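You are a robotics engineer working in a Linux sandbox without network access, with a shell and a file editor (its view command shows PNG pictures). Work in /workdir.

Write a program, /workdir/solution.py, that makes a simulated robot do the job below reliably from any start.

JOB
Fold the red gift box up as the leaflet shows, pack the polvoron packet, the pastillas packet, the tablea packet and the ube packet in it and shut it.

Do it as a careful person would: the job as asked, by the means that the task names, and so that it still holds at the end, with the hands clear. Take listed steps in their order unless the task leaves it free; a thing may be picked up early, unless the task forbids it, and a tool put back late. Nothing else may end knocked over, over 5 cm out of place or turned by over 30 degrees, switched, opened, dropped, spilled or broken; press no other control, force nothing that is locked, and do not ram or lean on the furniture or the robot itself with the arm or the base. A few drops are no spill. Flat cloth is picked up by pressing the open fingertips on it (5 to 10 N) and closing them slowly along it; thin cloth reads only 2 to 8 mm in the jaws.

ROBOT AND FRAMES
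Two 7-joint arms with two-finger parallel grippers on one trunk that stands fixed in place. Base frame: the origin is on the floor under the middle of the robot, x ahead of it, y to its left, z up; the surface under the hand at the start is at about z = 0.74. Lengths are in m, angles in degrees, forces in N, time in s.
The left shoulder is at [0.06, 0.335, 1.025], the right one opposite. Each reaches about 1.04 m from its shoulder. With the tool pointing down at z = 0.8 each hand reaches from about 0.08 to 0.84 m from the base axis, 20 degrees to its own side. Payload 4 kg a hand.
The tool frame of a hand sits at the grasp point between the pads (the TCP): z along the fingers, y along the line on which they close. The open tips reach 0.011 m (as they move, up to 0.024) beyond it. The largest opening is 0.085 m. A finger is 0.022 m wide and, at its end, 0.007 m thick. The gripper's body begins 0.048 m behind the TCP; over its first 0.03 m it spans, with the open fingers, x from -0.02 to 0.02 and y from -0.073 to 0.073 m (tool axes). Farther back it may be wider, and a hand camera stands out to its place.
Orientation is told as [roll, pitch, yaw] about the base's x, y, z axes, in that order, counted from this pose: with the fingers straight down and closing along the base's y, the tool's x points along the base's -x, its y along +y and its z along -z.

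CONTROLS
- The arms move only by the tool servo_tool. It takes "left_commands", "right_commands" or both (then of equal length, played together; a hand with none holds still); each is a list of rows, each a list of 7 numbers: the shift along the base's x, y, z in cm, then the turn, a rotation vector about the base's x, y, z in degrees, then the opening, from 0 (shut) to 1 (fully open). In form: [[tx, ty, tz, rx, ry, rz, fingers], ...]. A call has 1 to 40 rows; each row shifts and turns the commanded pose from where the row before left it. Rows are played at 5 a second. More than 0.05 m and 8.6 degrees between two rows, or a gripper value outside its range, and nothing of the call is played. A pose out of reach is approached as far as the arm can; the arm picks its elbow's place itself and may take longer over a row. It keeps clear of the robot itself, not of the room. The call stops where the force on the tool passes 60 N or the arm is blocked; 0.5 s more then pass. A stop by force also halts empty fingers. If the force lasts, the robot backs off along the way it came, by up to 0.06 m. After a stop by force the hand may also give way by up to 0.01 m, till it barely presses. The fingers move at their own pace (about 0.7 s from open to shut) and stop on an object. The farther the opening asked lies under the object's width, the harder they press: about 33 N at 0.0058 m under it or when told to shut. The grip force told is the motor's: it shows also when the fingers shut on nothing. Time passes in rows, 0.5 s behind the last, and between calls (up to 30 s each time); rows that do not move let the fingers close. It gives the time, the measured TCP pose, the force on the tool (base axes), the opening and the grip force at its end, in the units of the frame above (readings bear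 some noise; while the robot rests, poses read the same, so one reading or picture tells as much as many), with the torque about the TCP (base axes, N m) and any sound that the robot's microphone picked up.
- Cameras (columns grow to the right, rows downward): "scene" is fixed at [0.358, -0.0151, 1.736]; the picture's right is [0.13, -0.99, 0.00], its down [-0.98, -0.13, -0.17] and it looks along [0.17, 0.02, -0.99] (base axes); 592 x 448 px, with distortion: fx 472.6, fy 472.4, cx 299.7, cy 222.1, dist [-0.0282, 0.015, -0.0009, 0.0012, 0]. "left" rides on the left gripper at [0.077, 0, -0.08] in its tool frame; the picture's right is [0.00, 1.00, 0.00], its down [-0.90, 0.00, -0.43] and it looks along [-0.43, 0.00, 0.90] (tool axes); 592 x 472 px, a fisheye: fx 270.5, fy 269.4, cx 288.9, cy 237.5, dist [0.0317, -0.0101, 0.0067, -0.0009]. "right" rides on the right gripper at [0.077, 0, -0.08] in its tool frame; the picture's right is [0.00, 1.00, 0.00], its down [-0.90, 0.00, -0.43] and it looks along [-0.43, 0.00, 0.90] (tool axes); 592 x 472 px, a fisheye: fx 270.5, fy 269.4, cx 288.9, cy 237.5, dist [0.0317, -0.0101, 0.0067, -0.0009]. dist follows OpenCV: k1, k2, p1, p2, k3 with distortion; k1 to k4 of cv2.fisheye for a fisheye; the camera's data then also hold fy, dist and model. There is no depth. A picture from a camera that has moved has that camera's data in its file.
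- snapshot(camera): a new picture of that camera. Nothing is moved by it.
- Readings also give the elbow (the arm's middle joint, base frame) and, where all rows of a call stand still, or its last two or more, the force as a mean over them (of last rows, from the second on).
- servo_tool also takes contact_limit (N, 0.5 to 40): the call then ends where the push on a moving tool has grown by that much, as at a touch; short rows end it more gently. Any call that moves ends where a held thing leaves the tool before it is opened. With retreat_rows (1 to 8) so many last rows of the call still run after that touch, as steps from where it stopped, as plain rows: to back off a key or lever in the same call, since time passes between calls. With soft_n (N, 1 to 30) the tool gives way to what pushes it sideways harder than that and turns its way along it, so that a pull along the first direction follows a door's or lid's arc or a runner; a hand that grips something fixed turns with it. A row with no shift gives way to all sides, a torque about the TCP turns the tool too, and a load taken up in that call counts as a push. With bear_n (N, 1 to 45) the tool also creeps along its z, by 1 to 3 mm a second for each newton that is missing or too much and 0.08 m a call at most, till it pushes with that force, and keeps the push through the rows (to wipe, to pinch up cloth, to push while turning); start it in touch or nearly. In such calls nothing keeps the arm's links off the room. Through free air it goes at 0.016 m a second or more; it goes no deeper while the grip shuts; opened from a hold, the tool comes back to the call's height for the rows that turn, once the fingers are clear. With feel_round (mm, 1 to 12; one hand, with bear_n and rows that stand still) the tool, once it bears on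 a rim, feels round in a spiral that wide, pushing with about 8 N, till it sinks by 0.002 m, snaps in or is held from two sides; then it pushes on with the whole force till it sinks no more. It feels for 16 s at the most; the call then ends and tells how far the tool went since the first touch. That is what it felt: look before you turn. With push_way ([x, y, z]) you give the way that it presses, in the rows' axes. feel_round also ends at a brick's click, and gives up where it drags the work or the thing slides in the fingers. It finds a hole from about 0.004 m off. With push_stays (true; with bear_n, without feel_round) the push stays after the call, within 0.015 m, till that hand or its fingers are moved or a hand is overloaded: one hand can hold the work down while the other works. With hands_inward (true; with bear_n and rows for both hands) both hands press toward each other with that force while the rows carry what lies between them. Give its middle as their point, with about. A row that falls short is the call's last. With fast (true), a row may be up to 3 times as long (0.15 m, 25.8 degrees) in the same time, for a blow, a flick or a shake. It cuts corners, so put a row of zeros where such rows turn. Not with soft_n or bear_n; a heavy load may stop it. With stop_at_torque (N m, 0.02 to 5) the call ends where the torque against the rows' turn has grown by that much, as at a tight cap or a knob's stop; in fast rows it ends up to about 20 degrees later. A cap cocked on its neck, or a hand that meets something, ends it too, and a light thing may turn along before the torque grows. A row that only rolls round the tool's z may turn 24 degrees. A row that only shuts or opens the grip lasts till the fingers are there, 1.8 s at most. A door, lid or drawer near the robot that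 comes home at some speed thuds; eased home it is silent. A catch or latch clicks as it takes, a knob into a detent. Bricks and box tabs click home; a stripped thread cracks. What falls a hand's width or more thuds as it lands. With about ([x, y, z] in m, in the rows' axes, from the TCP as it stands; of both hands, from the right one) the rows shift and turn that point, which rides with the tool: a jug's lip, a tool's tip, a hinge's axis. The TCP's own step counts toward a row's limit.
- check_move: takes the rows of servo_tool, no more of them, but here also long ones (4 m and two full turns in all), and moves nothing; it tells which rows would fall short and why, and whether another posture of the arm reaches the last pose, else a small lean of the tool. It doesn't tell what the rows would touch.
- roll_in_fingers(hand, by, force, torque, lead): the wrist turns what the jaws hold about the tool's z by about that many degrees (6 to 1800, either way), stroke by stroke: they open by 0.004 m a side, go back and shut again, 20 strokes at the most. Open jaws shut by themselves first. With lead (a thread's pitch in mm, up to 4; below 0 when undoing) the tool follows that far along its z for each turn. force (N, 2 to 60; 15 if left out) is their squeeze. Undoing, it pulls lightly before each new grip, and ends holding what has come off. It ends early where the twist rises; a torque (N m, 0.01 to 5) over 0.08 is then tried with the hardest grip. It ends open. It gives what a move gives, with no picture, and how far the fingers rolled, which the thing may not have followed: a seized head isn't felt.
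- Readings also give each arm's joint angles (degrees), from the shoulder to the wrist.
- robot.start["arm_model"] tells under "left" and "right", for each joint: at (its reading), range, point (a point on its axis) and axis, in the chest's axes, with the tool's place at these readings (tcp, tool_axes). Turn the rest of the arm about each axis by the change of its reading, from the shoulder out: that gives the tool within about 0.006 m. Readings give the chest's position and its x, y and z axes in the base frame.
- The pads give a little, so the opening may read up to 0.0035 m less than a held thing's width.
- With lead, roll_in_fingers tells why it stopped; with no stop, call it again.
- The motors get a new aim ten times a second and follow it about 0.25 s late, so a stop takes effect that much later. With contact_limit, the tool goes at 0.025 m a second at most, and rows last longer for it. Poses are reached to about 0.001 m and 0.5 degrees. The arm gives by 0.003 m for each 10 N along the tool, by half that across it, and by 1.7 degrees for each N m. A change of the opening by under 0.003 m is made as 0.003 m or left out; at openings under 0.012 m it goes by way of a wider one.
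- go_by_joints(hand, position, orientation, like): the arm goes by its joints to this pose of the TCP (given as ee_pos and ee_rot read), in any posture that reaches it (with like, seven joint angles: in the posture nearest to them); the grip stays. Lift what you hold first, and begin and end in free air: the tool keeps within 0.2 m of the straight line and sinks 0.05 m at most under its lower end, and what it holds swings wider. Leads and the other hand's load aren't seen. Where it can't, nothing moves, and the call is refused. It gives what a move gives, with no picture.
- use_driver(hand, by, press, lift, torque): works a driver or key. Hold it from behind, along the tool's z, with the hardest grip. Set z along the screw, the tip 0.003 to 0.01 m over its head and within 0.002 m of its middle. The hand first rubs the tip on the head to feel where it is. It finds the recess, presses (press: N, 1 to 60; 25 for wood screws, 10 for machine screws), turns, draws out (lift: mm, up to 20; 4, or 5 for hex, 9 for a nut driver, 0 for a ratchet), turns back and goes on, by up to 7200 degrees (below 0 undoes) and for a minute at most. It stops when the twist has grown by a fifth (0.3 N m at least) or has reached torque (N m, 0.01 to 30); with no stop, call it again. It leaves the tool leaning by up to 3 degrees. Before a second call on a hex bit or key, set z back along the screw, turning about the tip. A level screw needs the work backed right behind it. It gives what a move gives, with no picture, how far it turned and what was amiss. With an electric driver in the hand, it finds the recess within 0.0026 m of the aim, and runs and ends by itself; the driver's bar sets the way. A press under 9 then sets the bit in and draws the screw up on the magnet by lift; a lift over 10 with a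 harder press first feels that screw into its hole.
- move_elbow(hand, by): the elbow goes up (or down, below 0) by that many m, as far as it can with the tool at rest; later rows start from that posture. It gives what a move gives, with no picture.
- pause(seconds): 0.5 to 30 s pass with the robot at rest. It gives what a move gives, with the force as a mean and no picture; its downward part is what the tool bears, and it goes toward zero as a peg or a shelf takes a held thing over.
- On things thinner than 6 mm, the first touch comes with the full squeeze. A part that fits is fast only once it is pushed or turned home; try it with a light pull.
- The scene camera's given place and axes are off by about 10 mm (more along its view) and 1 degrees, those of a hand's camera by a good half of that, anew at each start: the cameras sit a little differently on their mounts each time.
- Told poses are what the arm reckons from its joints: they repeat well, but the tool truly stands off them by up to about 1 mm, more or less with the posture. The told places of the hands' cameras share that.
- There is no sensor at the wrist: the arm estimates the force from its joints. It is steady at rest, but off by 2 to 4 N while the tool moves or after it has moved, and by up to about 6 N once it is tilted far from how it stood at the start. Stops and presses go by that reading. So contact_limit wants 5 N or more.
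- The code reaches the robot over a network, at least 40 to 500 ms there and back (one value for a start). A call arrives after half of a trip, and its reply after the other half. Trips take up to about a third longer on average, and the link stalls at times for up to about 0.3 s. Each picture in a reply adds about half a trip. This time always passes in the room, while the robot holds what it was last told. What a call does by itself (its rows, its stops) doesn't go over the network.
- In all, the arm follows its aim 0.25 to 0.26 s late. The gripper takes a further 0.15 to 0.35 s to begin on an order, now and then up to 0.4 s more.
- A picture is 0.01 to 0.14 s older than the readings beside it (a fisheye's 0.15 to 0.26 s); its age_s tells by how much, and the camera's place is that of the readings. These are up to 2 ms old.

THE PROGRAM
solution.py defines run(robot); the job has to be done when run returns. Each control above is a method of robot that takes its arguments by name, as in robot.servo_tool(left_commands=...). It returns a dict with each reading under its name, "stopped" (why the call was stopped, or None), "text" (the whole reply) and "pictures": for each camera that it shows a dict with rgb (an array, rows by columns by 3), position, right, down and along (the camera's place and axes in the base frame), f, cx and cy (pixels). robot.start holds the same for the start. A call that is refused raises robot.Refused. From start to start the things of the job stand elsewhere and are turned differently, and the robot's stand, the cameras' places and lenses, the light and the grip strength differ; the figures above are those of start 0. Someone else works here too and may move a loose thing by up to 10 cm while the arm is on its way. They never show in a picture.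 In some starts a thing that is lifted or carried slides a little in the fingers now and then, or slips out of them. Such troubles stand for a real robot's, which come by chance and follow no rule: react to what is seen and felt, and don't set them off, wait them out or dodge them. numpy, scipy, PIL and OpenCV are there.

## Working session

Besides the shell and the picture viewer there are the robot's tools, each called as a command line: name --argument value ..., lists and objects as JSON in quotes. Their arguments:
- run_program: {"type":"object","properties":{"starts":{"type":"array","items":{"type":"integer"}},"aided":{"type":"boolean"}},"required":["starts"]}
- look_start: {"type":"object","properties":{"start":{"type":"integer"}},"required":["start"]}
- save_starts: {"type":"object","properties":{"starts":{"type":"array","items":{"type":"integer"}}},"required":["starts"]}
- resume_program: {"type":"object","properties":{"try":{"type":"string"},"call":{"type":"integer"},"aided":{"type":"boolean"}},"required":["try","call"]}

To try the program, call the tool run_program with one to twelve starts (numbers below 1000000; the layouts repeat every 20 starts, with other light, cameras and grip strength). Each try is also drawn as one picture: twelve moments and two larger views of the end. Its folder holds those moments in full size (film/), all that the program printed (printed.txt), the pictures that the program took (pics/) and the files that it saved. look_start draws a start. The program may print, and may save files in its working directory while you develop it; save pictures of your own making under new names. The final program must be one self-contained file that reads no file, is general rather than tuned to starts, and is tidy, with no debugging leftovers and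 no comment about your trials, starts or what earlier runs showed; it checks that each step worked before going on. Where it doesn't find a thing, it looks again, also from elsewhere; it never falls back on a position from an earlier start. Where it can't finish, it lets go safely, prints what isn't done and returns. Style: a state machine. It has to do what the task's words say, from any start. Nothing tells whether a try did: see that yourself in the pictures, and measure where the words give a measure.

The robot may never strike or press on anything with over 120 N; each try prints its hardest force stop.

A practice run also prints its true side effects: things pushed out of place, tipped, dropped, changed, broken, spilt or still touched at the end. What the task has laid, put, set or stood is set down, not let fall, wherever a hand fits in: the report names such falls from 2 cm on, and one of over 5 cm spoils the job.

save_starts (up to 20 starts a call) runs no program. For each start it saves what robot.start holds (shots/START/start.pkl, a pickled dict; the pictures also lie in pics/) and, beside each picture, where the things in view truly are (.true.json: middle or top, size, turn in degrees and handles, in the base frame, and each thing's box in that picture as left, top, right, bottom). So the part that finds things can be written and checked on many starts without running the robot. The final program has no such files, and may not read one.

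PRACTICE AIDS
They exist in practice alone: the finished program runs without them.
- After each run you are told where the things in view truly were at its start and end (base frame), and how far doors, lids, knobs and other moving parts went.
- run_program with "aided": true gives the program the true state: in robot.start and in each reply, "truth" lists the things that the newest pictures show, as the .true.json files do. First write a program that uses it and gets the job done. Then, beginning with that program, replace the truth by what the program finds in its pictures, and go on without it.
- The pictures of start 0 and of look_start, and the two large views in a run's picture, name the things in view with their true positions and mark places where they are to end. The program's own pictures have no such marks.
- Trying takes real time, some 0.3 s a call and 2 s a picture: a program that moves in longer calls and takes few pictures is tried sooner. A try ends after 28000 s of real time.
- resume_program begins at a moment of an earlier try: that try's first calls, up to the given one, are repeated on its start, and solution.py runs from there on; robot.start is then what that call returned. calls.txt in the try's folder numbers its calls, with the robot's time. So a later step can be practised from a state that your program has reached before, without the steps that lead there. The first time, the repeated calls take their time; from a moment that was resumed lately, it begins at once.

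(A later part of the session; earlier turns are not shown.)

```bash
cd /workdir; cat src/3_hands.py src/4_steps.py
```

```text
# -------------------------------------------------------------------------------- motion

TOOL_AT_ZERO = np.diag([-1.0, 1, -1])
ARM_POSTURE = [-30, 35, -55, 85, 10, 70, 90]
MAX_ROWS = 40


class Setback(Exception):
    """A step did not go as planned; the hands must be freed and the work looked at again."""


class Stuck(Exception):
    """The job cannot be finished."""


class Hands:
    """Moves the two hands by poses in the box's frame, which `side` = -1 mirrors."""

    def __init__(self, robot):
        self.robot = robot
        self.reading = robot.start
        self.aims = {hand: self.measured(hand) for hand in HANDS}
        self.side, self.axes, self.origin = 1, np.eye(3), np.zeros(3)
        self.clicks = 0

    def face(self, box, side):
        axes, self.origin = box_frame(box)
        self.side, self.axes = side, axes @ np.diag([side, 1.0, 1])

    @contextmanager
    def swapped(self):
        """Mirror the frame for a while, so that the hands change roles."""
        side, axes = self.side, self.axes
        self.side, self.axes = -side, axes * (-1, 1, 1)
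        yield
        self.side, self.axes = side, axes

    def hand(self, role):
        return "right" if (role == "work") == (self.side > 0) else "left"

    def to_base(self, pose):
        return Pose(self.origin + self.axes @ pose.tcp, self.axes @ pose.axes * (1, self.side, 1), pose.opening)

    def to_box(self, pose):
        return Pose((pose.tcp - self.origin) @ self.axes, self.axes.T @ pose.axes * (1, self.side, 1), pose.opening)

    def measured(self, hand):
        turn = Rotation.from_euler("xyz", self.reading[f"{hand}_ee_rot"], degrees=True).as_matrix()
        return Pose(1000 * np.array(self.reading[f"{hand}_ee_pos"]), turn @ TOOL_AT_ZERO,
                    1000 * self.reading[f"{hand}_grip_width"])

    def aim(self, role):
        return self.to_box(self.aims[self.hand(role)])

    def lag(self, role):
        """How far a hand stands off its aim, as a load holds it back."""
        return self.to_box(self.measured(self.hand(role))).tcp - self.aim(role).tcp

    def is_held_back(self, role, direction, by):
        return self.lag(role) @ direction < -by

    def force(self, role):
        return np.array(self.reading[f"{self.hand(role)}_wrist_force"]) @ self.axes

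    def width(self, role):
        return self.measured(self.hand(role)).opening

    def settle(self, *hands):
        """Count further moves from where the hands really are."""
        for hand in hands:
            self.aims[hand] = self.measured(hand).opened(self.aims[hand].opening)

    def track(self, hand, way, step, turn):
        """The poses of a way, with more between them so that no stride is too long."""
        last, poses = self.aims[hand], []
        for pose in map(self.to_base, way):
            shift, swing = pose.tcp - last.tcp, turn_between(last.axes, pose.axes)
            count = int(max(np.linalg.norm(shift) / step, np.linalg.norm(swing) / turn)) + 1
            for share in np.arange(1, count + 1) / count:
                poses.append(Pose(last.tcp + share * shift,
                                  Rotation.from_rotvec(share * swing, degrees=True).as_matrix() @ last.axes,
                                  last.opening + share * (pose.opening - last.opening)))
            last = pose
        return poses

    def tracks(self, hold, work, step, turn):
        tracks = {self.hand(role): self.track(self.hand(role), way, step, turn)
                  for role, way in (("hold", hold), ("work", work)) if way}
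        length = max(map(len, tracks.values()))
        return {hand: track + track[-1:] * (length - len(track)) for hand, track in tracks.items()}

    @staticmethod
    def rows(start, poses):
        return [[*map(float, (pose.tcp - last.tcp) / 10), *map(float, turn_between(last.axes, pose.axes)),
                 float(np.clip(pose.opening / OPEN, 0, 1))] for last, pose in zip([start, *poses], poses)]

    def go(self, hold=None, work=None, step=35, turn=7.5, touch=None, free=False):
        """Move through the poses given for each role.

        With `touch` (N) the move ends at a contact, and the result tells if there was one.
        `free` says that it ends in free air, where a drift of the aims can be taken out.
        """
        tracks = self.tracks(hold, work, step, turn)
        moving = list(tracks)
        limit = {"contact_limit": touch} if touch else {}
        while any(tracks.values()):
            commands = {f"{hand}_commands": self.rows(self.aims[hand], track[:MAX_ROWS])
                        for hand, track in tracks.items()}
            self.reading = self.robot.servo_tool(**commands, **limit)
            for hand, track in tracks.items():
                self.aims[hand] = track[:MAX_ROWS][-1]
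            text, stopped = self.reading["text"], self.reading["stopped"]
            self.clicks += text.count("click")
            played = MAX_ROWS
            if stopped and "left the tool" in text:
                # Card that slides over a finger is taken for a loss too, and both hands go slack.
                played = int(re.search(r"stopped in row (\d+)", text)[1]) - 1
                length = max(map(len, tracks.values()))
                tracks = {hand: tracks.get(hand, [self.aims[hand]] * length) for hand in HANDS}
                self.settle(*HANDS)
            elif stopped or "short by" in text:
                self.settle(*tracks)
                if stopped and touch:
                    return True
                raise Setback(stopped or "a pose was out of reach")
            tracks = {hand: track[played:] for hand, track in tracks.items()}
        if free:
            self.settle(*moving)
        return False

    def wrist_flipped(self, role):
        return self.reading[f"{self.hand(role)}_joint angles"][5] < 0

    def unwind(self, role, pose):
        """Rise to the height of a pose and go there by the joints, into the arm's usual posture."""
        rise = max(0, pose.tcp[2] - self.aim(role).tcp[2])
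        with suppress(Setback):
            self.go(**{role: [self.aim(role).shifted(0, 0, rise)]})
        hand = self.hand(role)
        angles = Rotation.from_matrix(self.to_base(pose).axes @ TOOL_AT_ZERO).as_euler("xyz", degrees=True)
        for aside in range(0, 80, 8):
            goal = self.to_base(pose.shifted(0, -aside, aside)).tcp / 1000
            with suppress(self.robot.Refused):
                self.reading = self.robot.go_by_joints(hand=hand, position=goal.tolist(),
                                                       orientation=angles.tolist(), like=ARM_POSTURE)
                self.settle(hand)
                return
        raise Stuck("an arm finds no way back to its usual posture")

    def expect_width(self, role, least, most, otherwise):
        if not least <= self.width(role) <= most:
            raise Setback(otherwise)

    def press(self, role, pose, force, sideways=(0, 0), give=0.38):
        """Bear down with a force on something that a pose just touches (`give`: mm per N)."""
        self.go(**{role: [pose.shifted(0, 0, 40)]}, free=True)
        self.go(**{role: [pose.shifted(0, 0, 6)]}, step=15)
        unloaded = self.force(role)
        self.go(**{role: [pose.shifted(0, 0, -0.6 * give * force)]}, step=5)
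        for _ in range(2):
            missing = (*sideways, force) - (self.force(role) - unloaded)
            self.go(**{role: [self.aim(role).shifted(*(-missing * (0.45, 0.45, give)))]}, step=4)
        if (self.force(role) - unloaded)[2] < force / 2:
            raise Setback("there was nothing to press on")

    def force_down(self, role, pose, most, give=0.4):
        """Bring a hand down to a pose against friction, with `most` N; tell how high above it stays."""
        depth = 0
        for _ in range(8):
            self.go(**{role: [pose.shifted(0, 0, -depth)] * 2}, step=4)
            short = self.lag(role)[2] - depth
            further = min(short, give * (most - self.force(role)[2]))
            if further < 1:
                break
            depth += further + 0.5
        return short


class Rehearsal(Hands):
    """Goes through steps without moving, to ask the robot whether their poses are in reach."""

    def __init__(self, hands):
        self.__dict__.update(hands.__dict__)
        self.aims = dict(hands.aims)
        self.way = [dict(hands.aims)]

    def go(self, hold=None, work=None, **_):
        tracks = self.tracks(hold, work, 60, 15)
        for poses in zip(*tracks.values()):
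            self.aims.update(zip(tracks, poses))
            self.way.append(dict(self.aims))
        self.clicks += 1
        return False

    def is_held_back(self, role, direction, by):
        return True

    def expect_width(self, role, least, most, otherwise):
        pass

    def press(self, role, pose, force, sideways=(0, 0), give=0.38):
        self.go(**{role: [pose]})

    def force_down(self, role, pose, most, give=0.4):
        self.go(**{role: [pose]})
        return 0

    def in_reach(self):
        strides = [max(max(np.linalg.norm(b[hand].tcp - a[hand].tcp) / 4,
                           np.linalg.norm(turn_between(a[hand].axes, b[hand].axes))) for hand in HANDS)
                   for a, b in zip(self.way, self.way[1:])]
        covered = np.cumsum(strides)
        picks = np.unique(np.searchsorted(covered, np.linspace(0, covered[-1], MAX_ROWS)))
        commands = {f"{hand}_commands": self.rows(self.way[0][hand], [self.way[i + 1][hand] for i in picks])
                    for hand in HANDS}
        return "fall short" not in self.robot.check_move(**commands)["text"]


# --------------------------------------------------------------------------------- steps
# A crease keeps a good half of the angle that it has been bent by, so every panel is bent
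# well past the angle at which it is to stay. Steps begin and end with the hands near PARK.

PARK = tips_at((200, 0, 170), upright(-90, 40), OPEN)
FRONT_CREASE = np.array([0, -59, CARD / 2])


def on_panel(angles, name, u, v, above=0):
    """Place of the blank's point (u, v) and axes of its panel, with the creases at `angles`."""
    axes, shift = panel_frames(angles)[name]
    return shift + axes @ (u, v, above), axes


def under_front(angle, radius):
    """Shut fingertips on the outer face of the front wall, `radius` from its crease."""
    point = on_panel({"front": angle}, "front", 25, -59 - radius, -CARD / 2)[0]
    return tips_at(point, upright(0, np.interp(angle, (44, 100), (0, 28)), (0.3, -1, 0)), 0, (-11, 0, 0))


BASE_FROM_BEHIND = tips_at((10, 10, CARD), upright(0, 28, V), OPEN, foremost=-UP)


def reach_for_front(hands):
    hands.go(hold=[BASE_FROM_BEHIND.shifted(-20, 0, 80)], work=[under_front(0, 71).shifted(0, 0, 80)], free=True)


def peel_front(hands):
    """Push on the front edge and raise it by friction, so that it stays a little off the table."""
    for _ in range(3):
        hands.go(work=[under_front(0, 71).shifted(0, 0, 10)], free=True)
        hands.go(work=[under_front(0, 69).shifted(0, 0, -1.5)], step=5)
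        hands.go(work=[under_front(0, 49).shifted(0, 0, -1.5)], step=3)
        hands.go(work=[under_front(angle, 49).shifted(0, 0, 5 * sin(angle)) for angle in range(1, 31)])
        raised = hands.is_held_back("work", V, 5)
        hands.go(work=[under_front(28, 72), under_front(12, 73), under_front(0, 72)], step=8)
        if raised:
            return
    raise Setback("the front edge slips off the fingertip")


def fold_front(hands, box):
    """Hold the base down, peel the front edge up with a fingertip and push the wall over."""
    hands.press("hold", BASE_FROM_BEHIND, 30, sideways=(0, 4))
    if box["front"] < 9:
        peel_front(hands)
    hands.go(work=[under_front(0, 72), under_front(0, 53)], step=4)
    hands.go(work=[under_front(angle, np.interp(angle, (4, 44), (53, 48)))
                   for angle in (*range(4, 45, 4), *range(50, 137, 6))])
    hands.go(work=[under_front(angle, 50) for angle in range(124, 50, -12)]
             + [under_front(50, 56), under_front(50, 56).shifted(0, -10, 70)])
    hands.go(hold=[BASE_FROM_BEHIND.shifted(0, 0, 15), BASE_FROM_BEHIND.shifted(-30, 0, 110)])


def front_grip(angle, lean):
    """Pinch on the front wall, left of its thumb notch."""
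    return tips_at((-32, -59, 28), upright(90, lean, -U)).turned(FRONT_CREASE, U, 90 - angle)


def above_front(angle, lean):
    return front_grip(angle, lean).shifted(0, (angle - 90) / 2, 55).opened(50)


def take_front(hands, angle, lean):
    grip = front_grip(angle, lean)
    hands.go(hold=[above_front(angle, lean).shifted(-20, 0, 30), above_front(angle, lean)], free=True)
    hands.go(hold=[grip.opened(50)], step=12)
    hands.go(hold=[grip.opened(10), grip, grip, grip])
    hands.expect_width("hold", 1.5, 7, "the front wall is not in the fingers")


def leave_front(hands, angle, lean):
    grip = front_grip(angle, lean).opened(50)
    hands.go(hold=[grip, grip, grip, above_front(angle, lean), above_front(angle, lean).shifted(-20, 0, 30)])


def slide_box(hands, box, goal):
    """Take the box by its front wall and slide it to another place on the table."""
    take_front(hands, box["front"], 0)
    hands.face(goal, hands.side)
    hands.go(hold=[front_grip(box["front"], 0)], step=10, turn=3)
    leave_front(hands, box["front"], 0)


def rolled(pose, share):
    """A pose that rides with the blank while its work side is tipped up."""
    return pose.turned(np.array([-120, 0, 0]), V, -14 * share).shifted(0, 0, 5 * share)


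def back_ear_grip(wall, ear=None):
    """Pinch on the back ear; bending the ear keeps the hand clear of the table and the lid."""
    ear = np.interp(wall, (15, 60, 110, 165), (36, 15, -5, -42)) if ear is None else ear
    point, axes = on_panel({"back": wall, "right back ear": ear}, "right back ear", 108, 96)
    return tips_at(point, standing(axes @ (cos(25), sin(25), 0), axes[:, 1]))


BASE_OVER_FRONT = tips_at((-10, -25, CARD), upright(0, 25, -V), OPEN, foremost=-UP)


def fold_back(hands, box):
    """Tip the blank to get hold of a back ear, then hold the base down and swing the wall over."""
    front = box["front"] - 4
    grip, ear = front_grip(front, 0), rolled(back_ear_grip(0, 18), 1)
    take_front(hands, box["front"], 0)
    hands.go(hold=[rolled(grip, share) for share in (0, 0.3, 0.6, 1)])
    hands.go(work=[ear.backed(70).shifted(0, 0, 30).opened(55), ear.backed(60).opened(55)], free=True)
    hands.go(work=[ear.opened(55)], step=15)
    hands.go(work=[ear.opened(10), ear, ear, ear])
    hands.expect_width("work", 1.5, 7, "the back ear is not in the fingers")
    shares = (0.75, 0.5, 0.25, 0)
    hands.go(hold=[rolled(grip, share) for share in shares],
             work=[rolled(back_ear_grip(14 * (1 - share), 36 - 18 * share), share) for share in shares])
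    leave_front(hands, front, 0)
    hands.go(hold=[BASE_OVER_FRONT.shifted(0, -15, 100), BASE_OVER_FRONT.shifted(0, 0, 65)])
    hands.press("hold", BASE_OVER_FRONT, 32)
    hands.go(work=[back_ear_grip(angle) for angle in range(20, 141, 5)])
    for top in (144, 148, 152):
        hands.go(work=[back_ear_grip(top)])
        if np.linalg.norm(hands.force("work")) > 20:
            break
    hands.go(work=[back_ear_grip(angle) for angle in np.linspace(top - 7, 86, 9)])
    ear = back_ear_grip(86).opened(50)
    hands.go(work=[ear, ear, ear, ear.backed(70)])
    hands.go(hold=[BASE_OVER_FRONT.shifted(0, 0, 15), BASE_OVER_FRONT.shifted(0, -15, 100)])


def behind_ear(wall, wall_angle, angle, gap=0):
    """Shut fingertips on the outer face of an ear."""
    name = f"right {wall} ear"
    point, axes = on_panel({wall: wall_angle, name: angle}, name, 130, 79 if wall == "back" else -89, -CARD / 2 - gap)
    angles, u, v = {"back": ((20, 90, 170), (0.7, 0.4, 0.2), (0.05, -0.1, -0.35)),
                    "front": ((0, 90, 170), (0.25, 0.3, 0.25), (-0.2, 0, 0.2))}[wall]
    direction = (np.interp(angle, angles, u), np.interp(angle, angles, v), 1)
    return tips_at(point, standing(direction, -V), foremost=axes[:, 2])


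def fold_ear(hands, wall, wall_angle):
    """Push an ear in as far as it goes, so that it stays about square to its wall."""
    first = -18 if wall == "back" else -5
    start = behind_ear(wall, wall_angle, first, 12)
    near = start.shifted(60, 0, 25) if wall == "back" else start.shifted(20, -10, 60)
    hands.go(work=[near.shifted(30, 0, 60), near], free=True)
    hands.go(work=[start], step=25)
    hands.go(work=[behind_ear(wall, wall_angle, angle) for angle in np.linspace(first, 166, 18)])
    end = behind_ear(wall, wall_angle, 75, 5)
    hands.go(work=[behind_ear(wall, wall_angle, angle) for angle in np.linspace(154, 75, 7)] + [end, end.backed(70)])


def hold_front_upright(hands, box):
    take_front(hands, box["front"], 18)
    hands.go(hold=[front_grip(angle, 18) for angle in np.linspace(box["front"], 90, 5)])


def fold_ears(hands, box, walls=("back", "front")):
    hold_front_upright(hands, box)
    for wall in walls:
        fold_ear(hands, wall, box["back"] if wall == "back" else 90)
    hands.go(hold=[front_grip(angle, 18) for angle in np.linspace(90, box["front"], 5)])
    leave_front(hands, box["front"], 18)


def ears_grip(share, u=-90):
    """Pinch on the tips of both ears; lowering it (share 1) draws the back wall upright."""
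    return tips_at((u, 17 - 13 * share, 33 - 22 * share), upright(180, 40 - 25 * share, -V))


def draw_ears_down(hands, box, angle):
    """Force the pinched ears down till the back wall stands at an angle, and ease off."""
    low = ears_grip(1).shifted(0, 0, 89.5 - angle + 0.27 * (box["back"] - 64))
    low = low.shifted(0, 0, hands.force_down("hold", low, 48) + 2.5)
    hands.go(hold=[low], step=4)
    return low


def take_ears(hands, box):
    """Hold the front and back walls by their ears on the hold side.

    The back wall is left leaning a little: upright, its other ear would pin the side flap
    to the table, and its top edge could catch the flap's rim.
    """
    with hands.swapped():
        hold_front_upright(hands, box)
    wide, grip = ears_grip(0, -94).opened(40), ears_grip(0, -91)
    hands.go(hold=[wide.shifted(-20, 0, 90), wide.shifted(0, 0, 60)], step=25, free=True)
    hands.go(hold=[wide], step=20)
    hands.go(hold=[grip.opened(12), grip, grip, grip])
    hands.expect_width("hold", 1.5, 9, "the pair of ears is not in the fingers")
    hands.go(hold=[ears_grip(share) for share in (0.25, 0.5, 0.75, 1)], step=4)
    grip = draw_ears_down(hands, box, 85)
    with hands.swapped():
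        leave_front(hands, 90, 18)
    return grip


WALL_GRIP = tips_at((-89.8, -12, 40), upright(0, 8, -V), 10).opened(0)


def take_wall(hands):
    """Pinch the finished side wall on the hold side."""
    hands.go(hold=[WALL_GRIP.shifted(-30, -15, 100).opened(40), WALL_GRIP.backed(50).opened(40)], free=True)
    hands.go(hold=[WALL_GRIP.opened(40)], step=15)
    hands.go(hold=[WALL_GRIP.opened(14), WALL_GRIP, WALL_GRIP, WALL_GRIP])
    hands.expect_width("hold", 6, 15, "the side wall is not in the fingers")
    return WALL_GRIP


def let_go(hands, grip):
    grip = grip.opened(40)
    hands.go(hold=[grip, grip, grip, grip.shifted(0, -5, 40), grip.shifted(-20, -15, 90)])


def inner_finger(u, z, opening, lean):
    return finger_at((u, 0, z), upright(0, lean), opening, -U)


# u, z, opening and lean that lift the side flap, curl it over the ears and take it astride.
SIDE_UP = [(186, 55, 0, 42), (160, 84, 35, 35), (128, 100, 65, 28), (92, 104, 75, 22)]
SIDE_OVER = [(66, 96, 75, 15), (54, 75, 72, 12), (49, 58, 55, 8)]
SIDE_AGAIN = [(80, 90, OPEN, 42), (52, 94, OPEN, 36), (25, 88, OPEN, 25), (49, 58, 55, 8)]
SIDE_DOWN = [(53, 42, 42, 3), (61, 24, 31, 0), (62, 7, 30, 0)]


def get_under_side(hands, grip):
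    """Tip the box to get a finger under a flat side flap."""
    def tipped(angle):
        return grip.turned(np.array([-93, 0, 0]), V, -angle).shifted(0, 0, angle / 3)

    hands.go(hold=[tipped(angle) for angle in (3, 6, 9, 11)])
    hands.go(work=[inner_finger(245, 110, 0, 42)], free=True)
    hands.go(work=[inner_finger(240, 36, 0, 42), inner_finger(203, 27, 0, 42)], step=12)
    hands.go(hold=[tipped(angle) for angle in (9, 6, 3, 0, 0)])


def gather_side(hands):
    """Take a flap that is curled already between the open fingers."""
    hands.go(work=[inner_finger(120, 210, OPEN, 36), inner_finger(100, 130, OPEN, 42)], free=True)
    hands.go(work=[inner_finger(*key) for key in SIDE_AGAIN], step=6)


def seat_tabs(hands):
    """Squeeze the lining against its wall, work its tabs into the slots and press them home."""
    if hands.go(work=[inner_finger(*key) for key in SIDE_DOWN], step=5, touch=25):
        raise Setback("a finger came down on something")
    hands.expect_width("work", 0, 48, "the side flap is jammed")
    for opening, z in ((24, 8), (20, 9), (16, 9), (12, 9), (7, 9)):
        hands.go(work=[inner_finger(min(91.5 - opening, 83), z, opening, 0)] * 3)
    hands.expect_width("work", 7.5, 20, "the side flap is not in the fingers")
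    squeeze = hands.aim("work")
    hands.go(work=[squeeze.shifted(0, 0, -16)] * 18 + [squeeze], step=4)
    rim = tips_at((89, 0, 66), upright())
    hands.go(work=[squeeze.opened(36)] * 3 + [tips_at((90, 0, 85), upright(), 36)] + [rim.shifted(0, 0, 24)] * 3,
             free=True)
    hands.go(work=[rim.shifted(0, 0, 6)])
    hands.go(work=[rim.shifted(0, 0, -11)], step=3)
    hands.go(work=[rim.shifted(0, 0, 10), rim.shifted(10, -10, 60)])


def fold_side(hands, box, first, curled, confirm):
    """Fold a side flap over the ears and lock it; tell if its tabs have clicked.

    `confirm` is given the angle at which the side wall is to be seen on the way.
    """
    grip = take_ears(hands, box) if first else take_wall(hands)
    if curled:
        gather_side(hands)
    else:
        get_under_side(hands, grip)
        confirm(10)
        hands.go(work=[inner_finger(*key) for key in SIDE_UP], step=8)
        confirm(88)
        hands.go(work=[inner_finger(*key) for key in SIDE_OVER], step=6)
    if first:
        grip = draw_ears_down(hands, box, 91)
    clicks = hands.clicks
    seat_tabs(hands)
    for _ in range(2):
        if hands.clicks == clicks:
            gather_side(hands)
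            seat_tabs(hands)
    let_go(hands, grip)
    return hands.clicks > clicks


def tuck_grip(box, angle):
    point, axes = on_panel({**box, "tuck": angle}, "tuck", 54, 264)
    return tips_at(point, standing(axes @ (cos(28), sin(28), 0), axes[:, 1]))


def crease_tuck(hands, box):
    """Pinch the tuck flap from the side and bend it forward."""
    grip = tuck_grip(box, box["tuck"])
    hands.go(work=[grip.backed(100).opened(45), grip.backed(60).opened(45)], free=True)
    hands.go(work=[grip.opened(45)], step=20)
    hands.go(work=[grip.opened(10), grip, grip, grip])
    hands.expect_width("work", 1.5, 7, "the tuck flap is not in the fingers")
    hands.go(work=[tuck_grip(box, angle) for angle in (*np.linspace(box["tuck"], 119, 18), *np.linspace(112, 60, 8))])
    grip = tuck_grip(box, 60).opened(40)
    hands.go(work=[grip, grip, grip, grip.backed(70)])


def at_wing(box, u, above, opening, swing):
    point, axes = on_panel(box, "lid", u, 160, above)
    direction = axes @ (cos(swing) * cos(15), sin(15), -sin(swing) * cos(15))
    return finger_at(point, standing(direction, axes[:, 1]), opening, axes[:, 2])


# u, height over the lid, opening and swing of the finger that sweeps a wing onto the lid.
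WING_SWEEP = [(116, -20, 32, 22), (114, -4, 32, 22), (111, 14, 32, 20), (101, 27, 32, 15), (85, 33, 32, 8),
              (68, 33, 32, 2), (54, 32, 32, 0), (48, 22, 21, 0), (47, 10, 8, 0)]


def crease_wing(hands, box):
    """Sweep a wing in and squeeze it flat on the lid; it springs back to a right angle."""
    start = at_wing(box, 150, -22, 32, 22)
    hands.go(work=[start.shifted(60, 0, 40), start], free=True)
    hands.go(work=[at_wing(box, *key) for key in WING_SWEEP + WING_SWEEP[-1:] * 3], step=6)
    back_out = [WING_SWEEP[i] for i in (7, 6, 6, 5, 4)] + [(150, 33, 32, 8)]
    hands.go(work=[at_wing(box, *key) for key in back_out], step=10)


RIM_PRESS = tips_at((-88, 0, 66), upright(90, 88, -U), 60, foremost=-UP)
LID_U = -20


def behind_lid(lid, down, lean, opening):
    """The rear fingertip on the lid, `down` from the tuck flap's crease."""
    point = on_panel({"back": 90, "lid": lid}, "lid", LID_U, 236.6 - down, -CARD / 2)[0]
    return finger_at(point, upright(-90, lean, V), opening, V, depth=0)


def astride(lid, tuck, down, out):
    """One fingertip on the lid and one on the tuck flap, so far from the crease between them."""
    angles = {"back": 90, "lid": lid, "tuck": tuck}
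    rear = on_panel(angles, "lid", LID_U, 236.6 - down, -CARD / 2)[0]
    front = on_panel(angles, "tuck", LID_U, 236.6 + out, -CARD / 2)[0]
    span = front - rear
    return tips_at((rear + front) / 2, upright(-90, np.degrees(np.arctan2(span[2], -span[1])), V),
                   np.linalg.norm(span))


TUCK_IN = [(46, 59, 20, 40), (47, 70, 24, 40), (50, 82, 28, 40), (53, 94, 33, 39), (56, 104, 38, 38),
           (58, 112, 42, 37), (62, 114, 44, 35), (66, 113, 46, 32), (70, 110, 48, 29), (74, 106, 50, 25),
           (78, 101, 50, 20)]


def shut_lid(hands, box):
    """Bring the lid down while the front finger steers the tuck flap in behind the front wall."""
    hands.go(hold=[RIM_PRESS.backed(60).shifted(0, 0, 55)])
    hands.press("hold", RIM_PRESS, 20, give=0.6)
    first = min(box["back"] + box["lid"] - 90, 46)
    start, *pushes = [behind_lid(lid, np.interp(lid, (-19, 0), (15, 20)), np.interp(lid, (-19, 46), (10, 25)), OPEN)
                      for lid in np.linspace(first, 46, 8)]
    start = start.shifted(0, 12, 0)
    hands.go(work=[start.shifted(150, -20, 100), start.shifted(0, 0, 80)], free=True)
    hands.go(work=[start], step=15)
    hands.go(work=pushes, step=10)
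    hands.go(work=[pushes[-1].opened(opening) for opening in (70, 58, 58)])
    for key in TUCK_IN:
        hands.go(work=[astride(*key)] * 2, step=5)
    hands.go(work=[behind_lid(79, 50, -5, 60)] + [behind_lid(lid, 50, 0, 80) for lid in (80, 85, 90, 95)], step=4)
    hands.go(work=[behind_lid(95, 50, 0, 80).shifted(0, 0, up) for up in (12, 80)], step=10)
    hands.go(hold=[RIM_PRESS.shifted(0, 0, 15), RIM_PRESS.backed(50).shifted(0, 0, 50)])
```

```bash
cd /workdir; cat src/5_packets.py src/6_job.py; cat dev/wrap.py
```

```text
# The packets go in side by side. The gripper's knuckles keep it away from the walls, so the
# first two are let down in the middle, lying across, and are then pushed to the back; the
# other two go lengthwise in front of them. Each has its u, the hand's yaw and its last v.
BERTHS = {"polvoron": (-35, -90, 34), "pastillas": (35, -90, 36), "tablea": (-27, 0, -15), "ube": (27, 0, -16)}
GRIP_HEIGHT = 9
OVER_WALL = 88  # leaves room for a packet that has slid down in the fingers


def place_in(box, packet):
    axes, origin = box_frame(box)
    return (box_frame(packet)[1] - origin) @ axes


def room_for_hand(box, packet):
    """How far to the side of the box's middle a packet must lie for a hand to clear wall and lid."""
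    if place_in(box, packet)[1] > 20:
        return 235
    return 135 + 50 * abs(sin(packet["yaw"] - box["yaw"]))


def holding(packet, place, yaw, lean):
    """Pinch across a packet whose underside has its middle at a place."""
    axes = upright(yaw, lean, rot(UP, yaw) @ V)
    return tips_at(place + UP * GRIP_HEIGHT, axes, packet["size"][1]).opened(0)


def packet_grip(hands, box, packet, lean):
    """Pinch on a packet where it lies, with the camera on the side towards the box."""
    turn = (packet["yaw"] - box["yaw"] + 90) % 180 - 90
    return holding(packet, place_in(box, packet) * (hands.side, 1, 1), hands.side * turn - 90, lean)


def hover(hands, grip):
    """Go round the lid to a place from which the camera sees what a pinch is to take."""
    above = grip.shifted(0, 0, 90).opened(OPEN)
    beside = above.shifted(0, min(0, -above.tcp[1]), 30)
    hands.go(work=[beside, above, above, above], free=True)


def pick_up(hands, packet, grip):
    """Pinch a packet, and return it with the size that is felt: it may be lying on its side."""
    length, *across = packet["size"]
    wide = grip.opened(max(across) + 24)
    hands.go(work=[wide.shifted(0, 0, 35)], free=True)
    if hands.go(work=[wide], touch=8):
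        raise Setback("a finger came down on something")
    hands.go(work=[grip.opened(max(across) + 8), grip, grip, grip])
    width, height = sorted(across, key=lambda size: abs(size - hands.width("work")))
    hands.expect_width("work", width - 5, width + 3, "the packet is not in the fingers")
    return {**packet, "size": (length, width, height)}


def stow(hands, berth, packet, grip, lean):
    """Carry a packet round the lid and over the side wall, and set it down in its berth."""
    u, yaw, v = berth
    u, width = u * hands.side, packet["size"][1]
    first_v = 0 if v > 0 else v - 4

    def at(*place):
        return holding(packet, np.array(place, float), yaw, lean)

    outside = grip.tcp[0]
    way = [grip.shifted(0, 0, OVER_WALL)]
    if outside > 170:
        way = [grip.shifted(0, 0, 40), grip.shifted(0, -10 - grip.tcp[1], 40),
               at(170, -10, 40), at(145, -10, OVER_WALL)]
    hands.go(work=way + [at(u, first_v, OVER_WALL)], step=25, free=True)
    hands.expect_width("work", width - 5, width + 3, "the packet is not in the fingers")
    stopped = hands.go(work=[at(u, first_v, CARD + 3), at(u, min(v, 0), CARD + 2), at(u, min(v, 0), CARD - 1)], touch=8)
    height = hands.aim("work").tcp[2] - at(0, 0, CARD).tcp[2]
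    if stopped and height > 35:
        hands.go(work=[at(u, first_v, OVER_WALL), *way[::-1]], step=25)
        hands.go(work=[grip], touch=8)
        raise Setback("the way into the box is blocked")
    loose = hands.aim("work").opened(width + 7)
    hands.go(work=[loose] * 4 + [loose.shifted(0, 0, 30)], step=15)
    if v > 0 and height < 17:
        push_back(hands, u, -width / 2, v - width / 2)
    hands.go(work=[hands.aim("work").shifted(0, 0, 90)])


def push_back(hands, u, start, end):
    """Push a packet whose front face is at v = `start` along the floor with the fingers' sides."""
    def behind(v, z):
        return tips_at((u, v - 11, z), upright(), 20)

    hands.go(work=[behind(start - 4, 60), behind(start - 4, 45)], free=True)
    if hands.go(work=[behind(start - 4, CARD + 6)], touch=8):
        raise Setback("a finger came down on something")
    hands.go(work=[behind(end, CARD + 6), behind(end, CARD + 6), behind(end - 5, CARD + 6)], step=6)


def clear_front(hands, name, u):
    """Push a packet that has come to lie in the middle of the box to the back wall."""
    u = min(abs(u), 40)
    hands.go(work=[tips_at((u, -30, 130), upright(), 20)] * 2, free=True)
    push_back(hands, u, -26, BERTHS[name][2] - PACKETS[name][1] / 2)
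    hands.go(work=[hands.aim("work").shifted(0, 0, 90)])


# ------------------------------------------------------------------------- state machine

HIGH = tips_at((220, -20, 300), upright(-90, 30), OPEN)
SURVEY = [PARK,
          tips_at((170, 60, 180), upright(-35), OPEN),
          tips_at((170, 40, 210), upright(-90), OPEN),
          tips_at((170, -10, 170), upright(-170, 15), OPEN)]
OTHER_LOOKOUTS = [tips_at((230, 40, 260), upright(-90, 25), OPEN), tips_at((190, -60, 240), upright(-60, 20), OPEN)]
PACKET_LOOKOUTS = [tips_at((260, -10, 220), upright(-90), OPEN), tips_at((300, -70, 200), upright(-40), OPEN),
                   tips_at((90, -40, 200), upright(-90, 15), OPEN), tips_at((250, 30, 300), upright(-130), OPEN)]
BESIDE_PACKET = [(0, 0, 0), (0, -70, 0), (-30, -30, 70)]
LEVEL_WITH_LID = tips_at((190, 0, 55), upright(-90, 70), OPEN)
MAX_TRIES = 5
MAX_PICKS = 9


def square(box):
    """A frame at the box's place that faces the robot however the box is turned."""
    return {**box, "yaw": 0}


def distance(one, other):
    return np.hypot(one["x"] - other["x"], one["y"] - other["y"])


class Job:
    """Each state judges the last look, does one thing if it must, and names the next state."""

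    def __init__(self, robot):
        self.robot = robot
        self.hands = Hands(robot)
        self.box = {**dict.fromkeys([*PANELS, *MOUNT], 0), "x": 450, "y": 0, "z": TABLE_HEIGHT, "yaw": 0}
        self.clearance = None
        self.tries = Counter()
        self.latched, self.set_down, self.packed, self.views = [], [], [], []
        self.berths = dict(BERTHS)
        self.state = "survey"

    def run(self):
        while self.state != "done":
            try:
                self.state = getattr(self, self.state)()
            except Setback as setback:
                print(f"{self.state}: {setback}")
                self.recover()

    def attempt(self, what, most=MAX_TRIES):
        self.tries[what] += 1
        if self.tries[what] > most:
            raise Stuck(f"could not {what}")

    # ---- looking

    def view(self, hand):
        return View(hand, self.robot.snapshot(camera=hand)["pictures"][hand])

    def views_from(self, pose):
        self.go_to(pose)
        return [self.view(hand) for hand in HANDS]

    def go_to(self, pose):
        """Take the hands to a lookout, one on each side of the box."""
        hands = self.hands
        hands.face(square(self.box), 1)
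        self.unwind([role for role in ROLES if hands.wrist_flipped(role)])
        with suppress(Setback):
            hands.go(hold=[pose.mirrored()] * 3, work=[pose] * 3, free=True)

    def unwind(self, roles):
        for role in roles:
            self.hands.unwind(role, HIGH if role == "work" else HIGH.mirrored())

    def loose_creases(self):
        creases = ["lid", "tuck", "left wing", "right wing"]
        if not self.latched:
            creases = ["front", "back"] + creases
        for side in HANDS:
            if side not in self.latched:
                creases += [f"{side} {part}" for part in ("wall", "lining", "front ear", "back ear")]
        return creases

    def look(self, *also, **expected):
        """Measure the box's place and creases, from other lookouts too if the fit is poor."""
        guess = {**self.box, **expected}
        views = [view for lookout in also for view in self.views_from(lookout)]
        for lookout in (PARK, *OTHER_LOOKOUTS):
            views += self.views_from(lookout)
            fit, wrong = fit_box(views, guess, self.loose_creases())
            if wrong < 0.12:
                self.box, self.views = fit, views
                return
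        raise Stuck("the box is not to be made out")

    def confirm(self, **expected):
        """See, without moving the hands, that the box is where it was and has these angles."""
        guess = {**self.box, **expected}
        seen = fit_box([self.view(hand) for hand in HANDS], guess, list(expected))[0]
        if distance(seen, guess) > 7 or abs(seen["yaw"] - guess["yaw"]) > 3:
            self.box.update((name, seen[name]) for name in ("x", "y", "yaw"))
            raise Setback("the box is not where it was")
        if any(seen[name] < angle - 14 for name, angle in expected.items()):
            raise Setback("a wall has sprung back")

    def locate(self, name):
        """Find a packet in the last look, or else from other lookouts.

        One that the hand has set down in the box may be hidden there: that gives None.
        """
        for views in chain([self.views], map(self.views_from, PACKET_LOOKOUTS)):
            packet = find_packet(views, self.box, name)
            if packet:
                return packet
        if name not in self.set_down:
            raise Stuck(f"the {name} packet is not to be found")
        return None

    def look_closely(self, name, packet, grip):
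        """Measure a packet from just above it, or from beside it if the hand's shadow hides it."""
        for shift in BESIDE_PACKET:
            hover(self.hands, grip.shifted(*shift))
            seen = find_packet([self.view(self.hands.hand("work"))], self.box, name)
            if seen and distance(seen, packet) < 25:
                return seen
        raise Setback(f"the {name} packet is not where it was")

    def recover(self):
        self.let_go()
        self.look()

    def let_go(self):
        """Loosen both hands and draw them back."""
        hands = self.hands
        hands.settle(*HANDS)
        for role in ROLES:
            loose = hands.aim(role).opened(min(OPEN, hands.width(role) + 25))
            away = [loose.backed(30).shifted(0, 0, 10), loose.backed(70).shifted(0, 0, 50)]
            try:
                hands.go(**{role: [loose] * 4 + away}, step=12, free=True)
            except Setback:
                hands.settle(*HANDS)

    # ---- making room

    def reaches(self, steps, box, side):
        for step in steps:
            rehearsal = Rehearsal(self.hands)
            rehearsal.face(box, side)
            step(rehearsal, box)
            if not rehearsal.in_reach():
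                return False
        return True

    def arrange(self, steps, wishes):
        """Find a place (x, y, yaw) and a side from which the steps are in reach; slide the box there."""
        options = ((free_place(self.clearance, self.box, {"x": x, "y": y, "yaw": yaw + turn * side}), side)
                   for turn in (0, -12, 12, -24, 24) for x, y, yaw, side in wishes)
        first = next(options)
        goal, side = next((option for option in chain([first], options) if self.reaches(steps, *option)), first)
        near = distance(goal, self.box) < 25 and abs(goal["yaw"] - self.box["yaw"]) < 4
        if not (near and self.reaches(steps, self.box, side)):
            self.slide(goal)
        self.hands.face(self.box, side)

    def slide(self, goal):
        def step(hands, box):
            slide_box(hands, box, goal)

        step(self.hands_for([step]), self.box)
        self.box = goal
        self.look()

    def hands_for(self, steps):
        """The hands, in the roles in which they reach these steps where the box is."""
        sides = (1, -1) if self.box["y"] < 0 else (-1, 1)
        self.hands.face(self.box, next((side for side in sides if self.reaches(steps, self.box, side)), sides[0]))
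        return self.hands

    def make_room(self, name, u, side):
        """A packet that has slipped into the box gets the back row to itself; the ube then lies on top."""
        self.berths["pastillas"] = BERTHS["ube"]
        self.go_to(PARK)
        self.hands.face(self.box, side)
        clear_front(self.hands, name, u)
        self.look()

    # ---- states

    def survey(self):
        """Find the flat blank, and from several views of it how the cameras really sit."""
        self.attempt("find the flat box")
        self.hands.face(square(self.box), 1)
        self.unwind(ROLES)
        found = find_blank(self.views_from(OTHER_LOOKOUTS[1 - self.tries["find the flat box"] % 2]), self.box)
        if found is None:
            return "survey"
        self.box = found
        views = [view for pose in SURVEY[::-1] for view in self.views_from(pose)]
        silhouettes = [view.box for view in views]
        fit = search(box_shape, silhouettes, found, {"x": 16, "y": 16, "yaw": 6})
        for _ in range(2):
            fit = refine(box_shape, silhouettes, fit, {"x": 30, "y": 30, "z": 0.5, "yaw": 10, **MOUNT})[0]
        if max(mismatch(box_shape, [silhouette], fit) for silhouette in silhouettes) > 0.08:
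            return "survey"
        self.box, self.clearance = fit, map_clearance(views, fit)
        return "front"

    def front(self):
        if self.box["front"] > 52:
            return "back"
        self.attempt("fold the front wall")
        hands = self.hands_for([lambda hands, box: (reach_for_front(hands), fold_front(hands, box))])
        reach_for_front(hands)
        self.confirm()
        fold_front(hands, self.box)
        self.look(front=66)
        return "front"

    def back(self):
        if self.box["back"] > 55:
            return "ears"
        self.attempt("fold the back wall")
        first = 1 if self.box["y"] < 0 else -1
        self.arrange([fold_back], [(450, y * side, yaw * side, side) for side in (first, -first)
                                   for y, yaw in ((-30, 0), (-90, 0), (-30, -10), (-30, 12))])
        fold_back(self.hands, self.box)
        self.look(back=77, lid=-19)
        return "back"

    def ears(self):
        out = {side: [wall for wall in ("back", "front") if self.box[f"{side} {wall} ear"] < 60] for side in HANDS}
        sides = sorted((side for side in HANDS if out[side]), key=lambda side: SIDE_SIGN[side] * self.box["y"])
        if not sides:
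            return "sides"
        side = sides[0]
        self.attempt(f"fold the {side} ears")
        self.arrange([fold_ears], [(x, 0, 0, SIDE_SIGN[side]) for x in (490, 515, 540)])
        fold_ears(self.hands, self.box, out[side])
        self.look(**{f"{side} {wall} ear": 82 for wall in out[side]})
        return "ears"

    def sides(self):
        sides = sorted((side for side in HANDS if side not in self.latched),
                       key=lambda side: (self.box[f"{side} wall"] < 30, SIDE_SIGN[side] * self.box["y"]))
        if not sides:
            return "pack"
        side = sides[0]
        self.attempt(f"lock the {side} side")
        wall, rim, lining = (self.box[f"{side} {part}"] for part in ("wall", "rim", "lining"))

        def step(hands, box, confirm=lambda angle: None):
            return fold_side(hands, box, not self.latched, wall > 30 and rim + lining > 30, confirm)

        self.arrange([step], [(x, 0, 0, SIDE_SIGN[side]) for x in (490, 515, 540)])
        if step(self.hands, self.box, lambda angle: self.confirm(front=90, back=88, **{f"{side} wall": angle})):
            self.latched.append(side)
            parts = ("wall", "rim", "lining", "front ear", "back ear")
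            self.look(front=90, back=90, **{f"{side} {part}": 90 for part in parts})
        else:
            self.look(**{f"{side} {part}": 55 for part in ("wall", "rim", "lining")})
        return "sides"

    def pack(self):
        name = next((name for name in PACKETS if name not in self.packed), None)
        if name is None:
            return "flaps"
        hands, box, packet = self.hands, self.box, self.locate(name)
        if packet is None:
            self.packed.append(name)
            return "pack"
        u, v, _ = place_in(box, packet)
        side = 1 if u > 0 else -1
        if abs(u) < 80 and abs(v) < 55:
            self.packed.append(name)
            if v < 15 < self.berths[name][2]:
                self.make_room(name, u, side)
            return "pack"
        self.attempt(f"pack the {name} packet", MAX_PICKS)
        lacking = room_for_hand(box, packet) - abs(u)
        if lacking > 0:
            self.slide({**box, "y": box["y"] + side * (lacking + 15)})
            return "pack"

        def in_reach(lean):
            def step(hands, box):
                grip = packet_grip(hands, box, packet, lean)
                hover(hands, grip)
                stow(hands, self.berths[name], pick_up(hands, packet, grip), grip, lean)
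            return self.reaches([step], box, side)

        self.go_to(PARK)
        lean = next(filter(in_reach, (0, -20, 12)), 0)
        hands.face(box, side)
        packet = self.look_closely(name, packet, packet_grip(hands, box, packet, lean))
        grip = packet_grip(hands, box, packet, lean)
        packet = pick_up(hands, packet, grip)
        stow(hands, self.berths[name], packet, grip, lean)
        self.set_down.append(name)
        self.look()
        return "pack"

    def flaps(self):
        sides = [side for side in HANDS[::-1] if self.box[f"{side} wing"] < 72]
        tuck = self.box["tuck"] < 40
        if not sides and not tuck:
            return "shut"
        side = sides[0] if sides else "right"
        self.attempt(f"crease the flaps from the {side}")

        def step(hands, box):
            grip = take_wall(hands)
            if tuck:
                crease_tuck(hands, box)
            if sides:
                crease_wing(hands, box)
            let_go(hands, grip)

        self.arrange([step], [(x, 0, 0, SIDE_SIGN[side]) for x in (475, 455, 495)])
        step(self.hands, self.box)
        self.look(**{"tuck": 59, f"{side} wing": 90})
        return "flaps"

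    def shut(self):
        if self.box["lid"] > 87:
            return "done"
        self.attempt("shut the lid")
        if self.box["lid"] < 0:
            self.arrange([shut_lid], [(475, 0, 0, 1), (440, 0, 0, 1), (440, 0, 0, -1)])
        shut_lid(self.hands_for([shut_lid]), self.box)
        self.go_to(PARK)
        self.look(LEVEL_WITH_LID, lid=91, tuck=89)
        return "shut"


def run(robot):
    job = Job(robot)
    try:
        job.run()
    except (Stuck, robot.Refused) as trouble:
        job.let_go()
        print(f"Not finished: {trouble}; stopped at the step '{job.state}'.")
    else:
        print("The box is folded, packed and shut.")

# ======================= development only
import pickle, sys, traceback, time
_log = open('log.txt', 'w')
def L(*a): print(*a, file=_log, flush=True)
def _short(n): return {'front': 'F', 'back': 'B', 'lid': 'Lid', 'tuck': 'T'}.get(n) or n[0].upper() + {'wall': 'W', 'rim': 'R', 'lining': 'I', 'wing': 'Wg', 'front ear': 'FE', 'back ear': 'BE'}[n.split(' ', 1)[1]]
def _name(t):
    n = t['name'][13:]
    for a, b in (('front wall', 'front'), ('back wall', 'back'), ('tuck flap', 'tuck'), ('outer wall', 'wall'), ('wall top', 'rim'), ('inner wall', 'lining'), ('lid wing', 'wing')): n = n.replace(a, b)
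    return n
class Spy:
    def __init__(s, robot): s.r = robot; s.n = CALL; s.start = robot.start; s.Refused = robot.Refused; s.T = {}; s.ang = {}; s.job = None; s.pics = []; s.saved = {}
    def __getattr__(s, k):
        f = getattr(s.r, k)
        def call(**kw):
            try: r = f(**kw)
            except s.Refused as e: s.n += 1; L(s.n, 'REFUSED', k, e); raise
            s.n += 1
            for t in r.get('truth') or []: s.T[t['name']] = t
            fr = [f for f in traceback.extract_stack()[:-1] if f.name not in ('go', 'run', '<genexpr>', '<lambda>', '<listcomp>', 'call', 'step')][-1]
            if k == 'check_move': L(s.n, 'check', r['text'][:110])
            elif k == 'snapshot':
                p = r['pictures'][kw['camera']]; s.pics.append((s.n, kw['camera'], {**p, 'rgb': cv2.imencode('.png', p['rgb'])[1]}, dict(s.T)))
            else:
                note = ' // '.join(l for l in r['text'].split('\n') if not l.startswith(('time_s', 'left_', 'right_', 'chest', 'left joints allow', 'right joints allow')))
                H = s.job.hands; info = ''
                for h in HANDS:
                    if h + '_commands' in kw or kw.get('hand') == h:
                        info += ' %s(%.0f %.0f %.0f) F(%.0f %.0f %.0f) w%.0f' % (h[0].upper(), *((np.array(r[h + '_ee_pos']) * 1000 - H.origin) @ H.axes), *(np.array(r[h + '_wrist_force']) @ H.axes), r[h + '_grip_width'] * 1000) + ' j%s' % ','.join('%.0f' % a for a in r[h + '_joint angles'][3:])
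                    elif np.linalg.norm(r[h + '_wrist_force']) > 9: info += ' [%s F(%.0f %.0f %.0f)]' % (h[0], *(np.array(r[h + '_wrist_force']) @ H.axes))
                    if fr.name in ('take_ears', 'force_down') and h + '_commands' in kw: info += ' g%.0f' % r[h + '_gripper_force']
                ch = []
                for t in r.get('truth') or []:
                    if 'now' in t and t['name'].startswith('red'):
                        n = _short(_name(t))
                        if abs(t['now'] - s.ang.get(n, 0)) > 1.4: ch.append('%s %.0f' % (n, t['now'])); s.ang[n] = t['now']
                    if t['name'].endswith('packet'):
                        d = (np.array(t['centre']) * 1000 - H.origin) @ H.axes; n = t['name'][:3]; c = np.array([*t['centre'], t['yaw'] / 1000, t['tilt'] / 1000]) * 1000
                        if n in s.ang and np.abs(c - s.ang[n]).max() > 1.5 or n not in s.ang:
                            if n in s.ang: ch.append('%s(%.0f %.0f %.0f y%.0f t%.0f)' % (n, *d, t['yaw'], t['tilt']))
                            s.ang[n] = c
                    if t['name'] == 'red gift box':
                        d = (np.array(t['centre']) * 1000 - H.origin) @ H.axes
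                        dy = (t['yaw'] - np.degrees(np.arctan2(H.axes[1, 1], H.axes[0, 1])) + 180) % 180 - 90; dy = (dy + 180) % 180 - 90
                        info += ' box(%.0f %.0f %.0f)%s' % (d[0], d[1], (t['yaw'] + 90 - np.degrees(np.arctan2(H.axes[1, 1], H.axes[0, 1])) + 90) % 180 - 90, ' tilt%s' % t['tilt'] if t['tilt'] else '')
                L(s.n, '%s:%d' % (fr.name, fr.lineno), info, ' '.join(sorted(ch)), note[:200])
            return r
        return call
def _report(job, tag):
    s = job.robot; b = job.box; t = s.T.get('red gift box'); o = ''
    if t: o = 'err(%.1f %.1f %.1f)' % (b['x'] - t['centre'][0] * 1000, b['y'] - t['centre'][1] * 1000, (b['yaw'] - 90 - t['yaw'] + 90) % 180 - 90)
    A = {_name(t): t['now'] for t in s.T.values() if 'now' in t and t['name'].startswith('red')}
    L('==', s.n, tag, '(%.0f %.0f %.1f)' % (b['x'], b['y'], b['yaw']), o, ' '.join('%s %.0f%s' % (_short(n), b[n], '/%.0f' % A[n] if n in A else '') for n in PANELS if n != 'base' and (abs(b[n]) > 4 or abs(A.get(n, 0)) > 4) and not (b[n] == 90 and abs(A.get(n, 90) - 90) < 6)))
_fit_box = fit_box
def fit_box(*a):
    r = _fit_box(*a); L('fit wrong %.3f' % r[1] if len(a[2]) > 3 else 'walls %s d%.1f y%.1f %.3f' % (' '.join('%.0f' % r[0][k] for k in a[2]), distance(r[0], a[1]), r[0]['yaw'] - a[1]['yaw'], r[1])); return r
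_find_packet = find_packet
def find_packet(views, box, name):
    f = _find_packet(views, box, name); t = SPY.T.get(name + ' packet')
    L('find', name, f and '(%.0f %.0f %.0f) uv(%.0f %.0f) %s' % (f['x'], f['y'], f['yaw'], *place_in(box, f)[:2], f['size']), 'err(%.1f %.1f %.0f)' % (f['x'] - t['centre'][0] * 1000, f['y'] - t['centre'][1] * 1000, (f['yaw'] - t['yaw']) % 180 - 90) if f and t else '')
    return f
def _wrap_state(name):
    f = getattr(Job, name)
    def g(job):
        s = job.robot; keep = {k: v for k, v in job.__dict__.items() if k not in ('robot', 'hands', 'views')}
        s.saved[s.n] = pickle.dumps((keep, {k: {h: tuple(p) for h, p in v.items()} if k == 'aims' else v for k, v in job.hands.__dict__.items() if k not in ('robot', 'reading')}))
        _report(job, name)
        if name == STOP: raise Stuck('dev stop')
        try: return f(job)
        except Setback as e: L('== SETBACK', e); raise
    setattr(Job, name, g)
for _n in ('survey', 'front', 'back', 'ears', 'sides', 'pack', 'flaps', 'shut'): _wrap_state(_n)
_init = Job.__init__
def _new_init(job, robot):
    _init(job, robot); robot.job = job
    if STATE:
        import zlib, base64
        a, b = pickle.loads(zlib.decompress(base64.b64decode(STATE))); job.__dict__.update(a); b['aims'] = {h: Pose(*p) for h, p in b['aims'].items()}; job.hands.__dict__.update(b)
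        job.state = GOTO or job.state
Job.__init__ = _new_init
_run = run
def run(robot):
    global SPY
    s = SPY = Spy(robot)
    try: _run(s)
    finally:
        _report(s.job, 'end'); L('mount', np.round([s.job.box[k] for k in MOUNT], 2), 'z %.1f' % s.job.box['z'])
        pickle.dump(s.saved, open('state.pkl', 'wb')); pickle.dump(s.pics, open('pics.pkl', 'wb'))
```

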